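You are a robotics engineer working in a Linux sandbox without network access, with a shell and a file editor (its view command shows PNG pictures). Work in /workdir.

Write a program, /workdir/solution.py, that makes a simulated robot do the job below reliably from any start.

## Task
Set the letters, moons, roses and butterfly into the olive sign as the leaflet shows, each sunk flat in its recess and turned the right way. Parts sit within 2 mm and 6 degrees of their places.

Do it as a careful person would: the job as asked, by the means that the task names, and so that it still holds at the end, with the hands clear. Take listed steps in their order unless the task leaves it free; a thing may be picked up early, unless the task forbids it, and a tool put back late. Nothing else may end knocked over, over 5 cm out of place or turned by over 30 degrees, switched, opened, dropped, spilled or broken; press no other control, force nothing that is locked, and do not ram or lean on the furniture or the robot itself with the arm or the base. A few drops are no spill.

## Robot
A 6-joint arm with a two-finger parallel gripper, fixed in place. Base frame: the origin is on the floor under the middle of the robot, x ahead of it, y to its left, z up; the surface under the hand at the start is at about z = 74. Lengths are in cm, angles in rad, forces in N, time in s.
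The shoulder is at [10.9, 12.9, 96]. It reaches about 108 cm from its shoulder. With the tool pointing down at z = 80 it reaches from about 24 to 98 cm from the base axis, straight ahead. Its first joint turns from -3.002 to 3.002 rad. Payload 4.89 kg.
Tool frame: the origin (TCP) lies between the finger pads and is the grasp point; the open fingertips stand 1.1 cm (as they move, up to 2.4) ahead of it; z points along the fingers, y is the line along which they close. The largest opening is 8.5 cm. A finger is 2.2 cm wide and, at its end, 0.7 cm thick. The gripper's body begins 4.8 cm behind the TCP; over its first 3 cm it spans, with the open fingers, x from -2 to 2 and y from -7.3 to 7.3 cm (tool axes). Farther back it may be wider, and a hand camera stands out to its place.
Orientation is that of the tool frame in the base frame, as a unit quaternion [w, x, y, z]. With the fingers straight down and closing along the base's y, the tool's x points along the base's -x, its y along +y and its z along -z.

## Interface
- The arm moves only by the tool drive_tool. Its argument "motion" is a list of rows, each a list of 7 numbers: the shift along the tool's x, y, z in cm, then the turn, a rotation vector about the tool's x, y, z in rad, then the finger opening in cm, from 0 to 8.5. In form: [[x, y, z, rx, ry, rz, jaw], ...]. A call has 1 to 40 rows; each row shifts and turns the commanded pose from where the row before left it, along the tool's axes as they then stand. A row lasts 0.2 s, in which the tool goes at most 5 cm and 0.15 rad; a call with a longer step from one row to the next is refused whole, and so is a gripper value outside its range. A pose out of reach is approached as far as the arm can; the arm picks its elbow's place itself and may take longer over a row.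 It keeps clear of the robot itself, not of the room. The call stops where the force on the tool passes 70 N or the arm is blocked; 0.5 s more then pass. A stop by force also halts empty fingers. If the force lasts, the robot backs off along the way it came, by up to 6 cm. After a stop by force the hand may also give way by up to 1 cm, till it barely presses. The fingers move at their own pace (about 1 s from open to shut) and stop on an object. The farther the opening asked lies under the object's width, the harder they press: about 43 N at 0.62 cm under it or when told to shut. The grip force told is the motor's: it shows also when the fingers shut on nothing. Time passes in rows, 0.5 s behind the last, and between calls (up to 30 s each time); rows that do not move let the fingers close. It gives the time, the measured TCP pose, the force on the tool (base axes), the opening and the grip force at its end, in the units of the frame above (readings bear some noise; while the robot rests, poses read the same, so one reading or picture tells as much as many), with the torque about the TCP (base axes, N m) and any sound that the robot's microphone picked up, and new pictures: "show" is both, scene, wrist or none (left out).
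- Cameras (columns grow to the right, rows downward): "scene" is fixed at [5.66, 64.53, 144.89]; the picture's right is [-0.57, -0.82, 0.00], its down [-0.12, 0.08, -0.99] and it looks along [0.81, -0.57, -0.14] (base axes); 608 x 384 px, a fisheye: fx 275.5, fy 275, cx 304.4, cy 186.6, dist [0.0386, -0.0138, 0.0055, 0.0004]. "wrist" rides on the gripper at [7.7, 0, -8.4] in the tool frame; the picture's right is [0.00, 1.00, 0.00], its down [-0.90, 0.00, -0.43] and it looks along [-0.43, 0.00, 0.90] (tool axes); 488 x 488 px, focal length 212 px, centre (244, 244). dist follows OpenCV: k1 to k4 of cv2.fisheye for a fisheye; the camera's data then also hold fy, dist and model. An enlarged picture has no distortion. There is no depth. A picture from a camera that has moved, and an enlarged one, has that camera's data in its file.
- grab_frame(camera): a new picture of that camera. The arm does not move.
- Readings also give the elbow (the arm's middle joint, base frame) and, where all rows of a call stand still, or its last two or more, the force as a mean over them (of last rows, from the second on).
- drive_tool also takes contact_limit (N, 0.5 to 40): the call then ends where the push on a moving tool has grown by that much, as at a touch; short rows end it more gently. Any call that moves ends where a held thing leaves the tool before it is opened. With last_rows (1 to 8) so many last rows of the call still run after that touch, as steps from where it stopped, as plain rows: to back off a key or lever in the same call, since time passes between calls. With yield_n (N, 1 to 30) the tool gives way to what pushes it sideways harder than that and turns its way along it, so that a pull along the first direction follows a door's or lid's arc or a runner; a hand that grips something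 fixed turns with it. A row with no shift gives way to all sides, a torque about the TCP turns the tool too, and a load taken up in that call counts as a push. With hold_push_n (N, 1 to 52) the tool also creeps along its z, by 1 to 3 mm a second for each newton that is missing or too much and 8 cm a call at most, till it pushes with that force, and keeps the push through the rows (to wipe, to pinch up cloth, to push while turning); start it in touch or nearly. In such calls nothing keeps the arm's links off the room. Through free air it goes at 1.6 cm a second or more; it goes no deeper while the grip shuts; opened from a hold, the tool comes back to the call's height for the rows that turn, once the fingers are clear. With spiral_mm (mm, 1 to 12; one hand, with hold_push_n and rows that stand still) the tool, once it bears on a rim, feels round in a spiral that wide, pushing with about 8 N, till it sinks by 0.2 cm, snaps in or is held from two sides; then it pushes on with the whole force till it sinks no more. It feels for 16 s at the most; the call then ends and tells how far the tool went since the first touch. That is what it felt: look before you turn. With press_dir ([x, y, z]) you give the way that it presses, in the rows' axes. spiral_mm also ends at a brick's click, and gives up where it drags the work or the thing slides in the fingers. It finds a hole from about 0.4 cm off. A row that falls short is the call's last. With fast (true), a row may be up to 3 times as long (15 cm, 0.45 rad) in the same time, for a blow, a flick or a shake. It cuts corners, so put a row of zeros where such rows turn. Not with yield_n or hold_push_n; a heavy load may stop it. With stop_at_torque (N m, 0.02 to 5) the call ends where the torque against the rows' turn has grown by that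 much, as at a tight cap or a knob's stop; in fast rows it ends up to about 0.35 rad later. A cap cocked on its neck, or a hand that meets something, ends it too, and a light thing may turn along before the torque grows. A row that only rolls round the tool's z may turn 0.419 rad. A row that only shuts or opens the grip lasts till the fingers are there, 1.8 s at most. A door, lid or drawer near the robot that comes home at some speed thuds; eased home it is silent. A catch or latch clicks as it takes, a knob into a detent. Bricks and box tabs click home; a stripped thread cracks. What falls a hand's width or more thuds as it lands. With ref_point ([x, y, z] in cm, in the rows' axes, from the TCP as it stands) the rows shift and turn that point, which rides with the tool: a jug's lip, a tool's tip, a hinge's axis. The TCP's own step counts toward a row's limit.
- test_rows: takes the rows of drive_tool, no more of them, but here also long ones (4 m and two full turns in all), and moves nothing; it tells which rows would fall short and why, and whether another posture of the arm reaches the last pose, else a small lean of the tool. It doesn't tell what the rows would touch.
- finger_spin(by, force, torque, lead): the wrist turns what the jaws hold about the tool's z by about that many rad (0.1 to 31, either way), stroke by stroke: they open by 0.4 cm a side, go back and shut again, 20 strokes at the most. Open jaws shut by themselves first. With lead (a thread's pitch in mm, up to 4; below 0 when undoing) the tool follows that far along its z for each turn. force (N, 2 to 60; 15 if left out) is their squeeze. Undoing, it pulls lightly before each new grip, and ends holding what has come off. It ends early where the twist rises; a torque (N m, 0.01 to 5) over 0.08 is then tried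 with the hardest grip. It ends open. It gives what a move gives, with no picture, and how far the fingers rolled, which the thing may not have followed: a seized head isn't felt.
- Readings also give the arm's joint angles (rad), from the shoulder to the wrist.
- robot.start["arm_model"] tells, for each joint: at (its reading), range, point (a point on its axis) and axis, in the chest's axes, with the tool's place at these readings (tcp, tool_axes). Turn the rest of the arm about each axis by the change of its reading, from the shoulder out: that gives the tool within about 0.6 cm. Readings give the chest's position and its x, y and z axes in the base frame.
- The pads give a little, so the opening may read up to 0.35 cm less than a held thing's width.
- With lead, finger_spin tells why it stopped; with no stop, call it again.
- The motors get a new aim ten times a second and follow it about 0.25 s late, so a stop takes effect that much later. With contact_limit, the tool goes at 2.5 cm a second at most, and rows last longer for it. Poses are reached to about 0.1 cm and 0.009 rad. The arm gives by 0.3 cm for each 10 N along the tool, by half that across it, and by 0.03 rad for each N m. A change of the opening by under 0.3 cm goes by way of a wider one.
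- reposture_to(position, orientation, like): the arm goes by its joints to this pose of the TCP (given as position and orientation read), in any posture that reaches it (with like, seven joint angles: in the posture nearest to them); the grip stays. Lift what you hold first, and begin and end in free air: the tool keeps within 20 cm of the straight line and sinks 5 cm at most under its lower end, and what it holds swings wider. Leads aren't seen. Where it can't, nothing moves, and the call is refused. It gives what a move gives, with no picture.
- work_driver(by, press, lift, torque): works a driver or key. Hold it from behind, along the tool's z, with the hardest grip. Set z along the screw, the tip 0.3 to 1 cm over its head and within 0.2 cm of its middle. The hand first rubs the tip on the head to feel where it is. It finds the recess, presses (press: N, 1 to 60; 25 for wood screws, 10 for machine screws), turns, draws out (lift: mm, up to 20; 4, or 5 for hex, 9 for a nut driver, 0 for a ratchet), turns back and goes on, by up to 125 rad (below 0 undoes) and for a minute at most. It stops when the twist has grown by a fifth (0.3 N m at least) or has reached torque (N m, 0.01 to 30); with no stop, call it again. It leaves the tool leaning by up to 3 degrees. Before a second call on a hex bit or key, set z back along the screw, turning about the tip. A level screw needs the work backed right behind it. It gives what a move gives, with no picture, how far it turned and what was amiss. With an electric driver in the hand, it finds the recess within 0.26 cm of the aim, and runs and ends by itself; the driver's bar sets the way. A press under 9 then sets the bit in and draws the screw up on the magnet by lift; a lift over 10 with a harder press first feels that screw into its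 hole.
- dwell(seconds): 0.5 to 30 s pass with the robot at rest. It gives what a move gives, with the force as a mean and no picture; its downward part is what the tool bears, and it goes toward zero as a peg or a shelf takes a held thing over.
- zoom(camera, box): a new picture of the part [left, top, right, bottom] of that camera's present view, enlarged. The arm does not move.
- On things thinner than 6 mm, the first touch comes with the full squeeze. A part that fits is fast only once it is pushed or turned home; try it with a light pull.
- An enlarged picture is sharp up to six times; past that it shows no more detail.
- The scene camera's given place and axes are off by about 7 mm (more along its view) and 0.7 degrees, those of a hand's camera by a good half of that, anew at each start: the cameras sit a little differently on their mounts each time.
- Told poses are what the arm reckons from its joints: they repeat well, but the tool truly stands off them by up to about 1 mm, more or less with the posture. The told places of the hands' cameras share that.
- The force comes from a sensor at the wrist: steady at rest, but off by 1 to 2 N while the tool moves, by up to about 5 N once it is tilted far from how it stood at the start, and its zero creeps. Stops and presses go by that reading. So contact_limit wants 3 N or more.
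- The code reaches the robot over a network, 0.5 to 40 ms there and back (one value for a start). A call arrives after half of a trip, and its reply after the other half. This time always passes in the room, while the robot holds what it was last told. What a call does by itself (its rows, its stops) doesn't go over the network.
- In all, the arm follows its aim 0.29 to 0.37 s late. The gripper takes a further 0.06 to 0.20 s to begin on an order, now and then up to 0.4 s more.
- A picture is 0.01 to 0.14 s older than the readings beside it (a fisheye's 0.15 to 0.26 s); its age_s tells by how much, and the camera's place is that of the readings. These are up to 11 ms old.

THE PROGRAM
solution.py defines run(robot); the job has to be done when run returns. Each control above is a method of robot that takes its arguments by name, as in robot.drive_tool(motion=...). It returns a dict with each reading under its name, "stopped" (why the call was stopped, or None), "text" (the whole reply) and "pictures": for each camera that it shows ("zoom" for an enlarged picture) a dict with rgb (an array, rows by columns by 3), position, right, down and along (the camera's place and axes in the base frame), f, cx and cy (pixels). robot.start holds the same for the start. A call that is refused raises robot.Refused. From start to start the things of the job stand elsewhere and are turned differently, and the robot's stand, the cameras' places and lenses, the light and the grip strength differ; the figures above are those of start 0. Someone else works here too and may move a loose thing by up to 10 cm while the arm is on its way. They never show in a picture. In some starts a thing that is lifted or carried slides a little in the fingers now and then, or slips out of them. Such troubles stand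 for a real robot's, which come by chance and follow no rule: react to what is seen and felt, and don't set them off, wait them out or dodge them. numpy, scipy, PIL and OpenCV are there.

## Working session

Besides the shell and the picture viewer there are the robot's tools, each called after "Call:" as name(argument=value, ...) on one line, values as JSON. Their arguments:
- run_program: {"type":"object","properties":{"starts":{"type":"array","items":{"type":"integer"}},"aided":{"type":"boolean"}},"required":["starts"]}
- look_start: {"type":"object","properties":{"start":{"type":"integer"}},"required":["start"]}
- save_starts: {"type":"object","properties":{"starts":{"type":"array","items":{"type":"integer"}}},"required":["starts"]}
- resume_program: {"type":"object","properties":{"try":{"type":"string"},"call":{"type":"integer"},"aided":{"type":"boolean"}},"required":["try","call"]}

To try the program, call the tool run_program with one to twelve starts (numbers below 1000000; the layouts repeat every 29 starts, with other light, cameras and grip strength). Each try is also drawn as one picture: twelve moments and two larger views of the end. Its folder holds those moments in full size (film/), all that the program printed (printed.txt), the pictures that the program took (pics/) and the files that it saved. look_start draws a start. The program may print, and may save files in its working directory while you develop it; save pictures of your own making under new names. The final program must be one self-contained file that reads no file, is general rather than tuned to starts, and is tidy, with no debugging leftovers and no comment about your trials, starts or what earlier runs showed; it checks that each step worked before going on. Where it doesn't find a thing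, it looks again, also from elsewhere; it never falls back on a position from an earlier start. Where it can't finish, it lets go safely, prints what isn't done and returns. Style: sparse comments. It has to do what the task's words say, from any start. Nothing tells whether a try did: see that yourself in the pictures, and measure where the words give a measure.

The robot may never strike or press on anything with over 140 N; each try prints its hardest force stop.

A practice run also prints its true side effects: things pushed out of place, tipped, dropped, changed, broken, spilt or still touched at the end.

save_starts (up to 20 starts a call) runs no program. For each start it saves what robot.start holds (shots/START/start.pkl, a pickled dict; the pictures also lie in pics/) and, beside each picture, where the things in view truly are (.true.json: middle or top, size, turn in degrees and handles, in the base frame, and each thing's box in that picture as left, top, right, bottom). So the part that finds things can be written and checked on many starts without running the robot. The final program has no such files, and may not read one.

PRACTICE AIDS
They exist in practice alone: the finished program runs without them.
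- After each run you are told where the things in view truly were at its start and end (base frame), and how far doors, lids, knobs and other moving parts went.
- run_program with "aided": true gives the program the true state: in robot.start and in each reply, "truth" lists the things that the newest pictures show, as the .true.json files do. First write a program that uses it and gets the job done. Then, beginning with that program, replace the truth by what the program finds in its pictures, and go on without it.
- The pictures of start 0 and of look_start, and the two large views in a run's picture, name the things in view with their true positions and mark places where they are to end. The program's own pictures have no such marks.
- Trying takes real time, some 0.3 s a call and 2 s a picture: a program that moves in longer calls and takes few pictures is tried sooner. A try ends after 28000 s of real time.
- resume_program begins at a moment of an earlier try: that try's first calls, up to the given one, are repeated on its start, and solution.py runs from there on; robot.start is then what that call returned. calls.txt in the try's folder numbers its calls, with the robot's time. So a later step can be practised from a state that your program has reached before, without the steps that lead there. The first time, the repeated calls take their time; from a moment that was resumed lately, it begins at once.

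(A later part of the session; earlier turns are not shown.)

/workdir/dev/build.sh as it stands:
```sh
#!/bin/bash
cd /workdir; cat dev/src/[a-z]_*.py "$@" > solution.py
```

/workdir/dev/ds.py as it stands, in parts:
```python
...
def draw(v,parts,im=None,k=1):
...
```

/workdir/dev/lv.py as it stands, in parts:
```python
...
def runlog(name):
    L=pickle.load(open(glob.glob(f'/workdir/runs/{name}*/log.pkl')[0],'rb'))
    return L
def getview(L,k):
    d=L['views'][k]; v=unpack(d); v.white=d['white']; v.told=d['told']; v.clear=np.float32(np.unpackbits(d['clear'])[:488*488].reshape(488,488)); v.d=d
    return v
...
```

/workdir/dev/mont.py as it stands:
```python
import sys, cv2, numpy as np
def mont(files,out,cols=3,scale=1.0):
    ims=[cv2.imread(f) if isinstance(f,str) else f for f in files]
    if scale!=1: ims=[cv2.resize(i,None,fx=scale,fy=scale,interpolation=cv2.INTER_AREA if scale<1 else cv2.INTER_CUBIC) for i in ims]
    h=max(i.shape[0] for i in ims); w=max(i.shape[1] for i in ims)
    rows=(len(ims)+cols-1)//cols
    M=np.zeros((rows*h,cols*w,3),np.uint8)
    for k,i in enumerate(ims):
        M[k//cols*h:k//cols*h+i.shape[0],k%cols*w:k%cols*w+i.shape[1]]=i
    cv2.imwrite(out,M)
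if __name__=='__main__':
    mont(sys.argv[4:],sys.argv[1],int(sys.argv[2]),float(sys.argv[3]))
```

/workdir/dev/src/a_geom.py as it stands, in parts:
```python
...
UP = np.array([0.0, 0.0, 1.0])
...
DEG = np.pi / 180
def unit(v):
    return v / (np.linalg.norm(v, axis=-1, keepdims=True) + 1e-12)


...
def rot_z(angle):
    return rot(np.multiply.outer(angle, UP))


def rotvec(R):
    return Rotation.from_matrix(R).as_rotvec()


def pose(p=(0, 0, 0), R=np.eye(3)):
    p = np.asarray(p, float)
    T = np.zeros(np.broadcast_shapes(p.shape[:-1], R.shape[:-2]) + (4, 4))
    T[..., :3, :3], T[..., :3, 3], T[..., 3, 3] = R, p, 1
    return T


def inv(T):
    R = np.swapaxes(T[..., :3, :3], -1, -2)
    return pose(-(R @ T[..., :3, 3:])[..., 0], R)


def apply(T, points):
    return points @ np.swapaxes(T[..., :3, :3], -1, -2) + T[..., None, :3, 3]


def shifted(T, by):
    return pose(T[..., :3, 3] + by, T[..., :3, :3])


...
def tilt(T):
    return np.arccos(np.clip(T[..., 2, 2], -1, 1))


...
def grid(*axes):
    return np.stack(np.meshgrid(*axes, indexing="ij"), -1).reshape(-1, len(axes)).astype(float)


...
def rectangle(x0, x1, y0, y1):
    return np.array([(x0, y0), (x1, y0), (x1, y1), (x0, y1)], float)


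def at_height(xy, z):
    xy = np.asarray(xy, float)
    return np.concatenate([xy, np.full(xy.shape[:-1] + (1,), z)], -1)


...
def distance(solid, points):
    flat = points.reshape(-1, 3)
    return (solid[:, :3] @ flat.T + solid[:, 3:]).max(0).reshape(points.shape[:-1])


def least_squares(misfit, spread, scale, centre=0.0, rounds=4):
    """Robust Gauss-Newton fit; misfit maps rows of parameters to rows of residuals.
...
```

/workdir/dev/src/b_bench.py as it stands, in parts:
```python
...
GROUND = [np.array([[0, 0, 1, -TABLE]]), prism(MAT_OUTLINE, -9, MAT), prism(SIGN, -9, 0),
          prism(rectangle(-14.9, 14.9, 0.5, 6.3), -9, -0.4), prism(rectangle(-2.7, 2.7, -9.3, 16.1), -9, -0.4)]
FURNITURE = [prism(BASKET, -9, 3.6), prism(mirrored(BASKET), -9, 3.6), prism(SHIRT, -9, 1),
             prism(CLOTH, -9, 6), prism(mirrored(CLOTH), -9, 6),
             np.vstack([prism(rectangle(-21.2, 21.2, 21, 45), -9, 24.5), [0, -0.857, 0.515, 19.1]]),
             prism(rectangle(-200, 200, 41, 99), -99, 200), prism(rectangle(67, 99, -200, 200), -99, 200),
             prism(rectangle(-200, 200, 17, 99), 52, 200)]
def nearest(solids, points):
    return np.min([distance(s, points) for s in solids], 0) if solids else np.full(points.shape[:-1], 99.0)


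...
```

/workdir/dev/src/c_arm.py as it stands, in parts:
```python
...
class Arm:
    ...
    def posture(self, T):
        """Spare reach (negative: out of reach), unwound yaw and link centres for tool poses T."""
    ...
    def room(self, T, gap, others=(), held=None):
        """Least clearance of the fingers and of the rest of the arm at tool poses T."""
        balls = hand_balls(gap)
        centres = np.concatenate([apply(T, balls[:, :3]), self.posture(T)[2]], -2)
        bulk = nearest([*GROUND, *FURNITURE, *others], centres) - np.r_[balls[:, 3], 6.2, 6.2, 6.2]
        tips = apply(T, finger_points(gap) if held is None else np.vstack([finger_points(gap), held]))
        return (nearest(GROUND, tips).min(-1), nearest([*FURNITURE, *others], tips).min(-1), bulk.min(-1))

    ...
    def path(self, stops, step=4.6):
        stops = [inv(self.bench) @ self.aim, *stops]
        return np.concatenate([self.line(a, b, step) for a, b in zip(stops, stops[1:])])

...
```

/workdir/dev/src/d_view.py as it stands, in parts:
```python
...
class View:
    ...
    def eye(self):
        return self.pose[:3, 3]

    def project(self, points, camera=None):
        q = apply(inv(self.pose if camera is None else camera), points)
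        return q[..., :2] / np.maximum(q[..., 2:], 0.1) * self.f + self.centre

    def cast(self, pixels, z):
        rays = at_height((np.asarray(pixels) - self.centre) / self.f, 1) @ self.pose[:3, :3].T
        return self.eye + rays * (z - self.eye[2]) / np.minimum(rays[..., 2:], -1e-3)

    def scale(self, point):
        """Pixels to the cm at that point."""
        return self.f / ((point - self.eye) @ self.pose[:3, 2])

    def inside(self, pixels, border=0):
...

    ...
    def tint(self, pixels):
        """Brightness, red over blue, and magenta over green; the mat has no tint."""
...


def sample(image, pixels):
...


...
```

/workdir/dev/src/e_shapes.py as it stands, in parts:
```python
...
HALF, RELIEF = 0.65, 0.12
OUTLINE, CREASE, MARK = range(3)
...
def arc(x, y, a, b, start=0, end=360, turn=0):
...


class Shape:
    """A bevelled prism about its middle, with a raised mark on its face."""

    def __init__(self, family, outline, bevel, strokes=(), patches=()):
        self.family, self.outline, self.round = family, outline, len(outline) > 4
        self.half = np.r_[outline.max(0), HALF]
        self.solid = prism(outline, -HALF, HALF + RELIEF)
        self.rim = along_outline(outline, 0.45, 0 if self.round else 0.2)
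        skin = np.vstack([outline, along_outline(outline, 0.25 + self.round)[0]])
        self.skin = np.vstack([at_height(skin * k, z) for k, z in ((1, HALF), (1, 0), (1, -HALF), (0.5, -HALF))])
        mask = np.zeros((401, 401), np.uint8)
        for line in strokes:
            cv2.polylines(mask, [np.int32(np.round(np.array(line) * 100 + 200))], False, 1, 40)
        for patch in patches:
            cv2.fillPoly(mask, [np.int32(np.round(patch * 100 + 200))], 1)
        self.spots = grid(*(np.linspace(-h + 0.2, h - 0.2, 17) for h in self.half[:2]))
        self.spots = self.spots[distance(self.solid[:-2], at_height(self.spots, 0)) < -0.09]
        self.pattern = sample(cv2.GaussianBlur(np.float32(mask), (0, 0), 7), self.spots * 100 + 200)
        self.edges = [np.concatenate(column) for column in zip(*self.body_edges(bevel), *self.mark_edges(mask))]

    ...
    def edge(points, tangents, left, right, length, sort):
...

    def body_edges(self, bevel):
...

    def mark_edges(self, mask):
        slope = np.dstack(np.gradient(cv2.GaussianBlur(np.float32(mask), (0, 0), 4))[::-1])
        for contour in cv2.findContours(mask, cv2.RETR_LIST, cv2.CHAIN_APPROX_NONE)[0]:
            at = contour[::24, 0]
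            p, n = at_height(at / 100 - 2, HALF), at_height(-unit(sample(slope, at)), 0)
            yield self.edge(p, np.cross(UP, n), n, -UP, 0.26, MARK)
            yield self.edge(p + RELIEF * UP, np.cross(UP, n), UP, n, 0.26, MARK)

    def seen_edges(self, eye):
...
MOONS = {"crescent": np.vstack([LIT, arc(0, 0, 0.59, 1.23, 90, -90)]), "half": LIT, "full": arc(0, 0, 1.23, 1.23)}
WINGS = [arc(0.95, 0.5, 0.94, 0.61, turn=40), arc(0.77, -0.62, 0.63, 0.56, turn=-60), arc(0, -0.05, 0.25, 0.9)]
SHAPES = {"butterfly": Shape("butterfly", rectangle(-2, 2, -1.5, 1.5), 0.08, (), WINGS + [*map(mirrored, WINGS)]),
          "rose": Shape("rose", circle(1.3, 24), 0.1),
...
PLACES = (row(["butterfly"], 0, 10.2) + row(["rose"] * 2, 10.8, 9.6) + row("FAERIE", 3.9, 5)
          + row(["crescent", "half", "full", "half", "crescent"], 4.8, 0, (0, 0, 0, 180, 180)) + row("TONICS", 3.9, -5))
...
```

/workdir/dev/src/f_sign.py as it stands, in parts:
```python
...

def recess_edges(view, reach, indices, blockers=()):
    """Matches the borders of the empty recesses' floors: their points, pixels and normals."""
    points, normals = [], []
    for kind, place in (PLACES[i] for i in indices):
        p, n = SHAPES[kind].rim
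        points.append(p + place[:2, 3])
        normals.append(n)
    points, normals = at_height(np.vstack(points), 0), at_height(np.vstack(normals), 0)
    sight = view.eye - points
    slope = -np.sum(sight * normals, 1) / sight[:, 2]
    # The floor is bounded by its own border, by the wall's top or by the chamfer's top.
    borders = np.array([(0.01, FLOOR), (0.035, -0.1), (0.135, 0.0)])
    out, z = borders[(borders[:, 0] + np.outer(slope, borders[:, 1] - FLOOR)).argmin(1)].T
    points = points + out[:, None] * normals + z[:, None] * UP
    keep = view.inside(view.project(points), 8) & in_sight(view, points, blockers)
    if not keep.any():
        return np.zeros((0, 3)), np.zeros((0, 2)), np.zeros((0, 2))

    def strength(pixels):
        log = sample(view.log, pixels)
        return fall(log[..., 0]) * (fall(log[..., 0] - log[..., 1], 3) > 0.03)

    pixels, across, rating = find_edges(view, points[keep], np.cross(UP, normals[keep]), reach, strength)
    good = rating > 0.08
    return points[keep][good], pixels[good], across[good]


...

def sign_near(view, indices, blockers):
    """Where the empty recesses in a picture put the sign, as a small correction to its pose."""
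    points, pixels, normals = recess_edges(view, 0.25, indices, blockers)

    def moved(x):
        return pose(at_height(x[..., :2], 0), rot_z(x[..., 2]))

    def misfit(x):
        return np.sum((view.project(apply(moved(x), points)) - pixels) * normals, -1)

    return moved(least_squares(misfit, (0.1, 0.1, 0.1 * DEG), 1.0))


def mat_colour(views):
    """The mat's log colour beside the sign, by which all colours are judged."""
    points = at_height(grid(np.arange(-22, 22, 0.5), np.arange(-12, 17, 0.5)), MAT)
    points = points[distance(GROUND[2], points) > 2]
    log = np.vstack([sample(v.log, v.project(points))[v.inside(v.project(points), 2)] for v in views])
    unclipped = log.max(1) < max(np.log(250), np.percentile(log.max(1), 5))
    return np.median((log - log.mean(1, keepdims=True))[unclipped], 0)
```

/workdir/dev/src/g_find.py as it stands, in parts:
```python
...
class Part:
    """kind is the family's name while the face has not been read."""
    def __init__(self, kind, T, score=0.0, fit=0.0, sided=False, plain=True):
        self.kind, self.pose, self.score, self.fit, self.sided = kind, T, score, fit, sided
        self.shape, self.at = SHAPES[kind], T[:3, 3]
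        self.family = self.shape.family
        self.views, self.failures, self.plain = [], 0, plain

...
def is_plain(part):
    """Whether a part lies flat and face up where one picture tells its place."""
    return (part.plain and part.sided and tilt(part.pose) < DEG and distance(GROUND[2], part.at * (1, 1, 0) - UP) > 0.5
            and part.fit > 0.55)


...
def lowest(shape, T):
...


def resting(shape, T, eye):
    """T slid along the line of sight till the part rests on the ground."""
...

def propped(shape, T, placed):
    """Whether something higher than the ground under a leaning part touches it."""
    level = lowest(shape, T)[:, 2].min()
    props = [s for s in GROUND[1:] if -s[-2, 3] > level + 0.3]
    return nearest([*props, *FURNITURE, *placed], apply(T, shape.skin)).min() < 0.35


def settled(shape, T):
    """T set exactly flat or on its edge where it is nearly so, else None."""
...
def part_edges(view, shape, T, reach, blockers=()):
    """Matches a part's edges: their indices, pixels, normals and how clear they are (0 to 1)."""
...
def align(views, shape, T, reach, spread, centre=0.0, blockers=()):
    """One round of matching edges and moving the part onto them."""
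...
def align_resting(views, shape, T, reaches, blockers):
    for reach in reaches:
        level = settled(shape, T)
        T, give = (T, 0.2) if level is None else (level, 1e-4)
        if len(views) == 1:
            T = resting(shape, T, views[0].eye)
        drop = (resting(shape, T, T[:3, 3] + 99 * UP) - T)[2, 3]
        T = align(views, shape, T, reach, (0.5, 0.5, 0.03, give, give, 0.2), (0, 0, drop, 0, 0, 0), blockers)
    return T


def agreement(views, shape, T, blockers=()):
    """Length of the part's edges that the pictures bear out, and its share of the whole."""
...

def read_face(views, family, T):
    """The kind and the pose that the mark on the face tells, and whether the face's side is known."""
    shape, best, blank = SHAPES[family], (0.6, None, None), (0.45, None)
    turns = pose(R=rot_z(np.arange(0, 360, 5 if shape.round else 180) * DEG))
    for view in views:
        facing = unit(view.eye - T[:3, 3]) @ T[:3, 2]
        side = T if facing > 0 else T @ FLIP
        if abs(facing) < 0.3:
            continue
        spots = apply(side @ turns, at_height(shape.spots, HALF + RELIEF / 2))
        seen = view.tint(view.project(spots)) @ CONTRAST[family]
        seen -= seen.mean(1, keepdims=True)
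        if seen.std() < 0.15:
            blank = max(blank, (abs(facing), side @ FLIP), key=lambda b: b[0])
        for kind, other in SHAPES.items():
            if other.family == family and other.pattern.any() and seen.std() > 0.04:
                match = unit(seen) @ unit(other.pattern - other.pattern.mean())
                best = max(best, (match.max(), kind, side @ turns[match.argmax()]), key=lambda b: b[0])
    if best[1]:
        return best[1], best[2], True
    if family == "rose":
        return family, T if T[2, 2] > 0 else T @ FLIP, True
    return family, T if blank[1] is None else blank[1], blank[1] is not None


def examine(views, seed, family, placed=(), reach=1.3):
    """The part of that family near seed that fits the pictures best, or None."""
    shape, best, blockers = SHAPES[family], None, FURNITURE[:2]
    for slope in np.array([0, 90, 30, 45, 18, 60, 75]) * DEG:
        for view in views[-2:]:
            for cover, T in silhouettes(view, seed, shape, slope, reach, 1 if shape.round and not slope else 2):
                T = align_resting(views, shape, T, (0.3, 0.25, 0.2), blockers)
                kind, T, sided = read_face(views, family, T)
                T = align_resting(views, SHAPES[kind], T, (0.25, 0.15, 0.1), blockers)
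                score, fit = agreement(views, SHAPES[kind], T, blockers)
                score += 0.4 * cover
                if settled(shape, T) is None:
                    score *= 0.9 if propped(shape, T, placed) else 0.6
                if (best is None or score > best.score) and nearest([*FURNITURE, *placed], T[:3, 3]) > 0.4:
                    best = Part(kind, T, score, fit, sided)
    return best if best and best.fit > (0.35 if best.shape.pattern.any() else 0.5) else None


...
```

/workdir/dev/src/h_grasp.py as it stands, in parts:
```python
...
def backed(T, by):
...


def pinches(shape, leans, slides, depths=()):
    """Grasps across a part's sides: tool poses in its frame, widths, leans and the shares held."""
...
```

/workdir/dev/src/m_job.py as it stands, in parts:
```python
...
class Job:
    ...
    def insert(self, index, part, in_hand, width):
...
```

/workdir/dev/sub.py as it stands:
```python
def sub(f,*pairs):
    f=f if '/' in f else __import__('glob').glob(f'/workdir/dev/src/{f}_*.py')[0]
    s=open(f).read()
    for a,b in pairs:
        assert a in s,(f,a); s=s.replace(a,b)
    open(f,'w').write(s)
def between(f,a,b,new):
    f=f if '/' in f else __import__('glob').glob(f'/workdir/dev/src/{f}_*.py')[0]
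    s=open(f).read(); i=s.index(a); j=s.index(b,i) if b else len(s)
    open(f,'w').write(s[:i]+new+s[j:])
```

View /workdir/dev/m1.png

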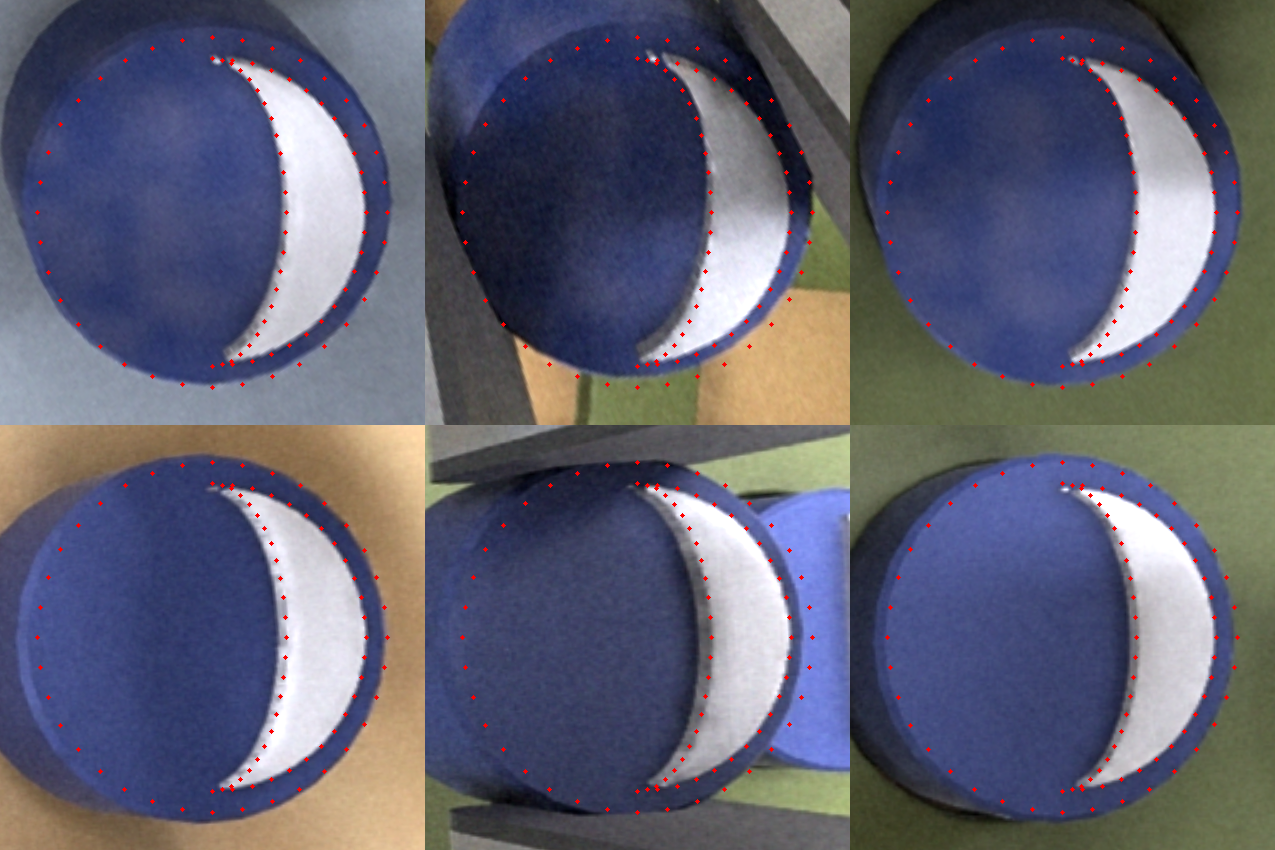

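```bash
cd /workdir/dev; cat > t22.py <<'E'
from lv import *
L=runlog('011')
ims=[]
for k in (12,13,14):
    v=getview(L,k); a_,T,f=v.d['parts'][-1]; print(k,v.d['tag'],T[:3,3].round(2),tilt(T)/DEG, (inv(v.tool)@T)[:3,3].round(2))
    c=v.project(T[None,:3,3])[0]; r=int(3*v.scale(T[:3,3]))
    v.rgb=np.uint8(np.clip(255*(v.rgb/255.)**.6,0,255))
    im=draw(v,[Part(a_,T)],k=2); x,y=np.int32(c*2)
    im=np.pad(im,((300,300),(300,300),(0,0)))[y+300-2*r:y+300+2*r,x+300-2*r:x+300+2*r]
    ims.append(cv2.resize(im,(520,520),interpolation=cv2.INTER_AREA))
mont(ims,'/workdir/dev/m1.png',3,1)
E
python t22.py
```

```text
12 pick [24.04 17.76 -0.82] 2.1514418276737845e-05 [0.48 0.07 6.78]
13 insert ins 0 butterfly fit 0.72 h -0.15 [-0.23 10.2   2.92] 3.1444062033158073 [0.39 0.04 2.52]
14 fill chk 0 butterfly fit 0.78 off [-0.01 -0.05] tilt 0.3 turn 0.1 [-1.000e-02  1.015e+01  2.500e-01] 0.3016864631424343 [0.59 0.03 6.88]
```

View /workdir/dev/m1.png

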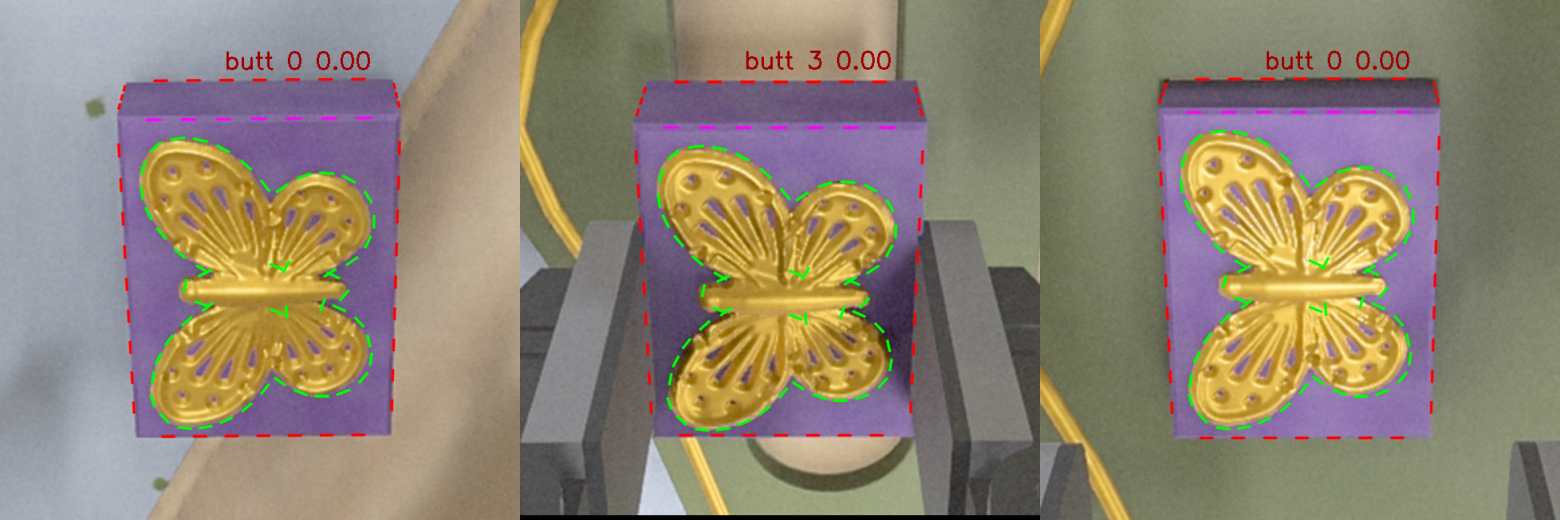

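```bash
cd /workdir/dev; cat > t23.py <<'E'
from lv import *
from scipy.optimize import least_squares as LS
L=runlog('011')
pts=[]
for k in (12,14):
    v=getview(L,k); a_,T,f=v.d['parts'][-1]
    # body-only pose
    body=Shape("butterfly", rectangle(-2, 2, -1.5, 1.5), 0.08)
    T=pose([T[0,3],T[1,3],-0.75 if k==12 else 0.25],rot_z(np.arctan2(T[1,0],T[0,0])))
    for r in (.2,.1,.1): T=align([v],body,T,r,(.3,.3,.001,.001,.001,.1))
    print(agreement([v],body,T))
    for z in (0.65,0.70,0.77):
        a=np.arange(-2,2,0.01); X,Y=np.meshgrid(a,a)
        t=v.tint(v.project(apply(T,np.stack([X,Y,0*X+z],-1).reshape(-1,3)))).reshape(len(a),len(a),3)
        m=np.uint8((t[...,2]<0.15)&(np.abs(Y)<1.42)&(np.abs(X)<1.92)); m=cv2.morphologyEx(m,cv2.MORPH_OPEN,np.ones((5,5)))
        c=max(cv2.findContours(m,0,1)[0],key=len)[:,0]*0.01-2+.0
        def d(p,P):
            o=[]
            for x,y,A,B,tn in (p[:5],p[5:]):
                q=(np.c_[np.abs(P[:,0]),P[:,1]]-(x,y))@rot_z(tn*DEG)[:2,:2]; r=np.hypot(q[:,0]/A,q[:,1]/B); o.append((r-1)*np.linalg.norm(q,axis=1)/r)
            return np.min(o,0)
        P=c[np.abs(c[:,0])>.4]
        r=LS(d,[.95,.5,.94,.61,40,.77,-.62,.63,.56,-60],args=(P,),loss='soft_l1',f_scale=.02)
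        print(k,z,r.x.round(2),np.std(r.fun).round(3), 'xmid',((c[:,0].max()+c[:,0].min())/2).round(3), 'body',c[np.abs(c[:,0])<.05][:,1].min().round(2),c[np.abs(c[:,0])<.05][:,1].max().round(2))
E
python t23.py; cat t14.py; cat t13.py
```

```text
(np.float64(7.753160956184299), np.float64(0.855800146994953))
12 0.65 [  0.99   0.55   0.89   0.6   37.05   0.84  -0.66   0.5    0.55 -44.21] 0.014 xmid -0.02 body -0.93 0.9
12 0.7 [  0.98   0.55   0.89   0.59  37.23   0.84  -0.66   0.5    0.55 -44.21] 0.011 xmid 0.005 body -0.93 0.9
12 0.77 [  1.     0.56   0.86   0.59  36.53   0.85  -0.66   0.49   0.55 -44.7 ] 0.032 xmid 0.04 body -0.93 0.9
(np.float64(8.991873915401444), np.float64(0.9286227740610622))
14 0.65 [  0.98   0.55   0.9    0.59  37.59   0.85  -0.67   0.5    0.55 -36.68] 0.014 xmid -0.02 body -0.95 0.91
14 0.7 [  0.98   0.54   0.9    0.59  38.13   0.84  -0.67   0.49   0.55 -38.56] 0.01 xmid 0.0 body -0.95 0.9
14 0.77 [  0.99   0.55   0.87   0.59  38.04   0.84  -0.67   0.49   0.55 -37.27] 0.026 xmid 0.03 body -0.94 0.9
from t4 import *
class R: pass
for s,xy in ((15,(25.6,30.1)),(18,(30.5,20))):
    D=data(s); r=R(); r.start=D['start']; arm=Arm(r); arm.bench=D['bench']
    p=min((p for v in D['survey'] for p in parts_in(v,[])),key=lambda p:np.linalg.norm(p.at[:2]-xy)-p.fit)
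    print(s,p.kind,p.pose.round(2),arm.base)
    G,w,lean,held=pinches(p.shape,range(-60,61,10),(0,),[.2]); T=p.pose@G
    for k in range(len(G)):
        if arm.posture(T[k])[0]>-3: print(k//13,round(lean[k]/DEG),'slant',round(180-tilt(T[k])/DEG),'reach',arm.posture(T[k])[0].round(1),arm.posture(backed(T[k],4.5))[0].round(1),np.round(arm.room(T[k],w[k]+.9),1))
from t4 import *
class R: pass
for s in map(int,sys.argv[1:]):
    D=data(s); r=R(); r.start=D['start']; arm=Arm(r); arm.bench=D['bench']; parts=[]
    for v in D['survey']:
        for p in parts_in(v,[]):
            if p.fit>.6 and p.kind!='tile': parts=merged(parts,p)
    for t,vs in D['close']:
        c=apply(inv(D['bench']),np.array([t['centre']]))[0]; p=examine(vs[:2],c,SHAPES[kind_of(t)].family) if t['tilt']<80 or s==15 else examine(vs,c,SHAPES[kind_of(t)].family)
        p.score=99; parts=merged(parts,p)
    out=f'{s} n{len(parts)}: '; t0=time.time()
    for p in parts:
        idx=next((i for i,(k,_) in enumerate(PLACES) if k==p.kind),3)
        g=plan_grasp(arm,p,idx,[q.solid for q in parts if q is not p]+[Part(k,T).solid for k,T in PLACES[:idx]])
        if g is None: out+=f'\n   NONE {p.kind} {p.at.round(1)} t{tilt(p.pose)/DEG:.0f};'
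        elif not g.direct: out+=f'\n   {p.kind} {p.at[:2].round()} t{tilt(p.pose)/DEG:.0f} lean {180-tilt(p.pose@g.in_part)/DEG:.0f} open+{g.opening-g.width:.1f} -> {g.goal[:2,3]} t{tilt(g.goal)/DEG:.0f} lean {180-tilt(g.goal@g.in_part)/DEG:.0f};'
        elif tilt(p.pose)>.1 or tilt(g.in_part)<3.1: out+=f' {p.kind}/t{tilt(p.pose)/DEG:.0f}/b{180-tilt(g.in_part)/DEG:.0f}'
    print(out,f'{time.time()-t0:.0f}s')
```

```bash
cd /workdir/dev; cat > t24.py <<'E'
from lv import *
import json
class R: pass
L=runlog('011'); r=R(); r.start=L['start']; arm=Arm(r); arm.bench=L['bench']
p=[Part(a,T,0,f) for v in L['views'][:12] for a,T,f in v['parts'] if a=='N'][-1]
print(p.pose.round(2),arm.base)
G,w,lean,held=pinches(p.shape,range(-50,51,10),(0,),[.2]); T=p.pose@G
for k in range(len(G)):
    if arm.posture(T[k])[0]>-2: print(k//11,round(lean[k]/DEG),'x',T[k][:3,0].round(1),'z',T[k][:3,2].round(1),'reach',arm.posture(T[k])[0].round(1),arm.posture(backed(T[k],4.5))[0].round(1),np.round(arm.room(T[k],w[k]+.9),1))
E
python t24.py; python - <<'E'
import sys; sys.path.insert(0,'/workdir/dev')
from mont import *
import glob
f=sorted(glob.glob('/workdir/runs/011_start0/film/*'));print(f)
E
```

```text
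[[ -0.87   0.5   -0.   -26.87]
 [ -0.5   -0.87  -0.    32.21]
 [ -0.    -0.     1.    -1.86]
 [  0.     0.     0.     1.  ]] [ 13.44395663 -61.65029516  19.52105834]
1 20 x [-0.5  0.8  0.3] z [-0.2  0.3 -0.9] reach -1.1 0.3 [ 0.1  2.7 -2.5]
1 30 x [-0.4  0.7  0.5] z [-0.3  0.4 -0.9] reach 2.3 3.4 [-0.   2.6 -3.4]
1 40 x [-0.4  0.7  0.6] z [-0.3  0.6 -0.8] reach 2.9 3.1 [-0.2  2.5 -3.8]
1 50 x [-0.3  0.6  0.8] z [-0.4  0.7 -0.6] reach 2.3 2.5 [-0.3  2.5 -3.4]
3 -50 x [ 0.3 -0.6 -0.8] z [-0.4  0.7 -0.6] reach 6.3 10.2 [-0.3  2.5 -3.4]
3 -40 x [ 0.4 -0.7 -0.6] z [-0.3  0.6 -0.8] reach 4.9 8.0 [-0.2  2.5 -3.8]
3 -30 x [ 0.4 -0.7 -0.5] z [-0.3  0.4 -0.9] reach 2.3 4.7 [-0.   2.6 -3.4]
3 -20 x [ 0.5 -0.8 -0.3] z [-0.2  0.3 -0.9] reach -1.1 0.3 [ 0.1  2.7 -2.5]
['/workdir/runs/011_start0/film/00_0s.png', '/workdir/runs/011_start0/film/01_51s.png', '/workdir/runs/011_start0/film/02_98s.png', '/workdir/runs/011_start0/film/03_157s.png', '/workdir/runs/011_start0/film/04_251s.png', '/workdir/runs/011_start0/film/05_351s.png', '/workdir/runs/011_start0/film/06_535s.png', '/workdir/runs/011_start0/film/07_703s.png', '/workdir/runs/011_start0/film/08_867s.png', '/workdir/runs/011_start0/film/09_1075s.png', '/workdir/runs/011_start0/film/10_1258s.png', '/workdir/runs/011_start0/film/11_1530s.png']
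```

View /workdir/runs/011_start0/film.png

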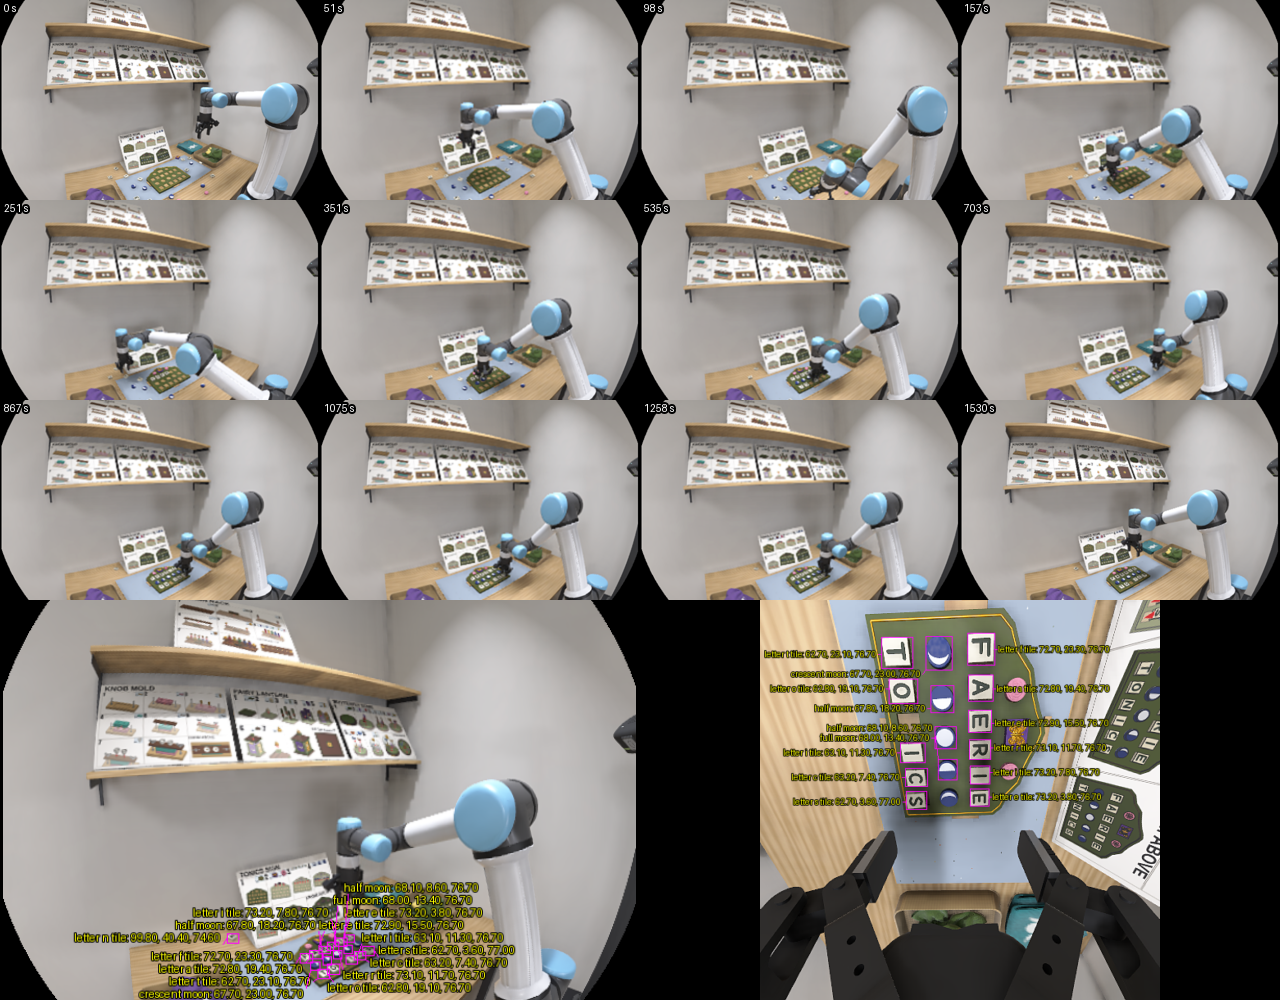

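```bash
cd /workdir/dev; cp -r src src_v1; cat > e1.py <<'E'
import sys; sys.path.insert(0,'/workdir/dev')
from sub import *
# ---- shapes
sub('e',
("def __init__(self, family, outline, bevel, strokes=(), patches=()):","def __init__(self, family, outline, bevel, strokes=(), patches=(), relief=RELIEF):"),
("        self.edges = [np.concatenate(column) for column in zip(*self.body_edges(bevel), *self.mark_edges(mask))]",
 "        self.edges = [*map(np.concatenate, zip(*self.body_edges(bevel), *self.mark_edges(mask, relief)))]"),
("def mark_edges(self, mask):","def mark_edges(self, mask, relief):"),
("""            at = contour[::24, 0]
            p, n = at_height(at / 100 - 2, HALF), at_height(-unit(sample(slope, at)), 0)
            yield self.edge(p, np.cross(UP, n), n, -UP, 0.26, MARK)
            yield self.edge(p + RELIEF * UP, np.cross(UP, n), UP, n, 0.26, MARK)
""","""            spacing = 12 if self.round else 24
            at = contour[::spacing, 0]
            at = at[sample(mask, at + 10 * unit(sample(slope, at))) > 0]
            p, n = at_height(at / 100 - 2, HALF), at_height(-unit(sample(slope, at)), 0)
            yield self.edge(p, np.cross(UP, n), n, -UP, spacing / 92, MARK)
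            yield self.edge(p + relief * UP, np.cross(UP, n), UP, n, spacing / 92, MARK)
"""),
("WINGS = [arc(0.95, 0.5, 0.94, 0.61, turn=40), arc(0.77, -0.62, 0.63, 0.56, turn=-60), arc(0, -0.05, 0.25, 0.9)]",
 "WINGS = [arc(0.98, 0.55, 0.89, 0.59, turn=38), arc(0.84, -0.665, 0.49, 0.55, turn=-41),\n         arc(0, -0.02, 0.2, 0.92), arc(0, -0.1, 0.9, 0.5)]\nWINGS += [*map(mirrored, WINGS)]"),
("0.08, (), WINGS + [*map(mirrored, WINGS)]),","0.08, (), WINGS, 0.06),"))

# ---- sign
sub('f',
("def recess_edges(view, reach, indices, blockers=()):","def recess_edges(view, reach, indices, sign=np.eye(4), blockers=()):"),
("""    points, normals = at_height(np.vstack(points), 0), at_height(np.vstack(normals), 0)
""","""    points, normals = apply(sign, at_height(np.vstack(points), 0)), at_height(np.vstack(normals), 0) @ sign[:3, :3].T
"""))
between('f','def sign_near','def mat_colour','''def track_sign(views, sign, placed, blockers):
    """The sign has some play between its stops; its recesses and the parts in them show where it is."""
    empty, before = [i for i in range(len(PLACES)) if i not in placed], sign
    for reach in (0.6, 0.3, 0.15, 0.1):
        parts = [Part(PLACES[i][0], sign @ T) for i, T in placed.items()]
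        found = []
        for view in views:
            if empty:
                found.append((view, *recess_edges(view, reach, empty, sign, [*blockers, *(p.solid for p in parts)]), 1))
            for part in parts:
                if view.inside(view.project(part.at[None]))[0]:
                    index, pixels, normals, clear = part_edges(view, part.shape, part.pose, reach, blockers)
                    found.append((view, apply(part.pose, part.shape.edges[0][index]), pixels, normals, 0.4 * clear))

        def moved(x):
            return pose(at_height(x[..., :2], 0), rot_z(x[..., 2]))

        def misfit(x):
            return np.hstack([w * np.sum((v.project(apply(moved(x), p)) - q) * n, -1) / v.scale(v.cast(v.size / 2, 0))
                              for v, p, q, n, w in found])

        back = before @ inv(sign)
        centre = np.r_[back[:2, 3], rotvec(back[:3, :3])[2]]
        sign = moved(least_squares(misfit, (0.1, 0.1, 0.6 * DEG), 0.01 + reach / 6, centre)) @ sign
    return sign


''')

# ---- find
sub('g',
("self.views, self.failures, self.plain = [], 0, plain","self.views, self.plain = [], plain"),
("""    return (part.plain and part.sided and tilt(part.pose) < DEG and distance(GROUND[2], part.at * (1, 1, 0) - UP) > 0.5
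            and part.fit > 0.55)
""","""    by_an_edge = distance(GROUND[2][:-2], part.at) < 0.5 or abs(distance(GROUND[1][:-2], part.at)) < 0.7
    return part.plain and part.sided and tilt(part.pose) < DEG and part.fit > 0.55 and not by_an_edge
"""),
('''def propped(shape, T, placed):
    """Whether something higher than the ground under a leaning part touches it."""
    level = lowest(shape, T)[:, 2].min()
    props = [s for s in GROUND[1:] if -s[-2, 3] > level + 0.3]
    return nearest([*props, *FURNITURE, *placed], apply(T, shape.skin)).min() < 0.35
''','''def height_over_ground(shape, T):
    return (T - resting(shape, T, T[:3, 3] + 99 * UP))[2, 3]


def plausibility(shape, T, others):
    """A part that leans or lies above the ground needs something that props it."""
    height = height_over_ground(shape, T)
    if abs(height) < 0.25 and settled(shape, T) is not None:
        return 1.0
    level = lowest(shape, T)[:, 2].min() - height
    props = [s for s in GROUND[1:] if -s[-2, 3] > level + 0.3]
    propped = nearest([*props, *FURNITURE, *others], apply(T, shape.skin)).min() < 0.35
    return 0.9 if propped and height > -0.25 else 0.6
'''),
("""        drop = (resting(shape, T, T[:3, 3] + 99 * UP) - T)[2, 3]
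        T = align(views, shape, T, reach, (0.5, 0.5, 0.03, give, give, 0.2), (0, 0, drop, 0, 0, 0), blockers)
""","""        height = height_over_ground(shape, T)
        drop, leeway = (-height, 0.03) if abs(height) < 0.25 or len(views) == 1 else (0, 0.5)
        if leeway > 0.1:
            give = 0.2
        T = align(views, shape, T, reach, (0.5, 0.5, leeway, give, give, 0.2), (0, 0, drop, 0, 0, 0), blockers)
"""),
("""def read_face(views, family, T):
""",'''def shows_petals(view, T):
    """Whether the face has rings on it: it then changes more outward than round about."""
    span = np.arange(-0.95, 0.96, 0.025)
    xy = grid(span, span).reshape(len(span), len(span), 2)
    shade = sample(view.log, view.project(apply(T, at_height(xy, HALF + 0.2))))[..., 1]
    slope = np.dstack(np.gradient(cv2.GaussianBlur(shade, (0, 0), 1) - cv2.GaussianBlur(shade, (0, 0), 5)))
    ring = np.abs(np.linalg.norm(xy, axis=-1) - 0.6) < 0.3
    return np.abs(np.sum(slope * unit(xy), -1))[ring].mean() / np.abs(np.sum(slope * unit(xy[..., ::-1] * (1, -1)), -1))[ring].mean()


def read_face(views, family, T):
'''),
("""                T = align_resting(views, shape, T, (0.3, 0.25, 0.2), blockers)
                kind, T, sided = read_face(views, family, T)
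""","""                T = align_resting([view], shape, T, (0.3, 0.25), blockers)
                if len(views) > 1:
                    ray = (view.eye - T[:3, 3]) / (view.eye - T[:3, 3])[2]
                    T = max((shifted(T, lift * ray) for lift in (0, -1.1, -0.4, 0.35, 0.7, 1.05, 1.4)),
                            key=lambda T: agreement(views, shape, T, blockers)[0] + plausibility(shape, T, others))
                T = align_resting(views, shape, T, (0.3, 0.2)[len(views) == 1:], blockers)
                kind, T, sided = read_face(views, family, T)
"""),
("""                score += 0.4 * cover
                if settled(shape, T) is None:
                    score *= 0.9 if propped(shape, T, placed) else 0.6
                if (best is None or score > best.score) and nearest([*FURNITURE, *placed], T[:3, 3]) > 0.4:
""","""                score = (score + 0.4 * cover) * plausibility(shape, T, others)
                if (best is None or score > best.score) and nearest([*FURNITURE, *others], T[:3, 3]) > 0.4:
"""),
("def examine(views, seed, family, placed=(), reach=1.3):","def examine(views, seed, family, others=(), reach=1.3):"))
E
python e1.py; ./build.sh; cat t7.py; cat > t25.py <<'E'
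from lv import *
L=runlog('011')
for k in (15,16,17,18,19,20,21,22):
    v=getview(L,k); a_,T,f=v.d['parts'][-1]; print(k,a_,round(v.scale(T[:3,3])),round(shows_petals(v,T),2),[round(shows_petals(v,pose((*v.cast(np.array(p),-1.4)[:2],-2.2))),2) for p in ((70,70),(400,70))])
E
python t25.py
```

```text
from ds import *
ims=[]
for s in (1,8,11,14,15,18,22,28,19,24):
    D=data(s)
    for t,vs in D['close']:
        c=apply(inv(D['bench']),np.array([t['centre']]))[0]; fam=SHAPES[kind_of(t)].family
        out=f"{s} {kind_of(t)} {t['tilt']} |"
        for use in ([vs[0]],vs[:2],vs):
            t0=time.time(); p=examine(use,c+(.4,-.3,0),fam,blockers=FURNITURE[:2])
            if p is None: out+=' none |'; continue
            out+=f" {p.kind[:4]} {tilt(p.pose)/DEG:.0f} d{np.linalg.norm(p.at-c):.2f} fit {p.fit:.2f} sc {p.score:.1f} {int(p.sided)} {time.time()-t0:.1f}s |"
        print(out)
        ims+=[draw(v,[p] if p else []) for v in vs[:2]]
mont(ims,'/workdir/dev/m1.png',8,0.48)
15 rose 47 2.88 [np.float64(1.06), np.float64(0.98)]
16 rose 54 2.18 [np.float64(1.05), np.float64(0.97)]
17 rose 55 2.3 [np.float64(1.11), np.float64(1.08)]
18 rose 56 1.96 [np.float64(1.33), np.float64(0.94)]
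19 rose 55 2.04 [np.float64(1.84), np.float64(1.46)]
20 rose 55 2.13 [np.float64(1.01), np.float64(1.01)]
21 rose 55 1.88 [np.float64(1.44), np.float64(1.98)]
22 rose 54 1.93 [np.float64(1.15), np.float64(1.92)]
```

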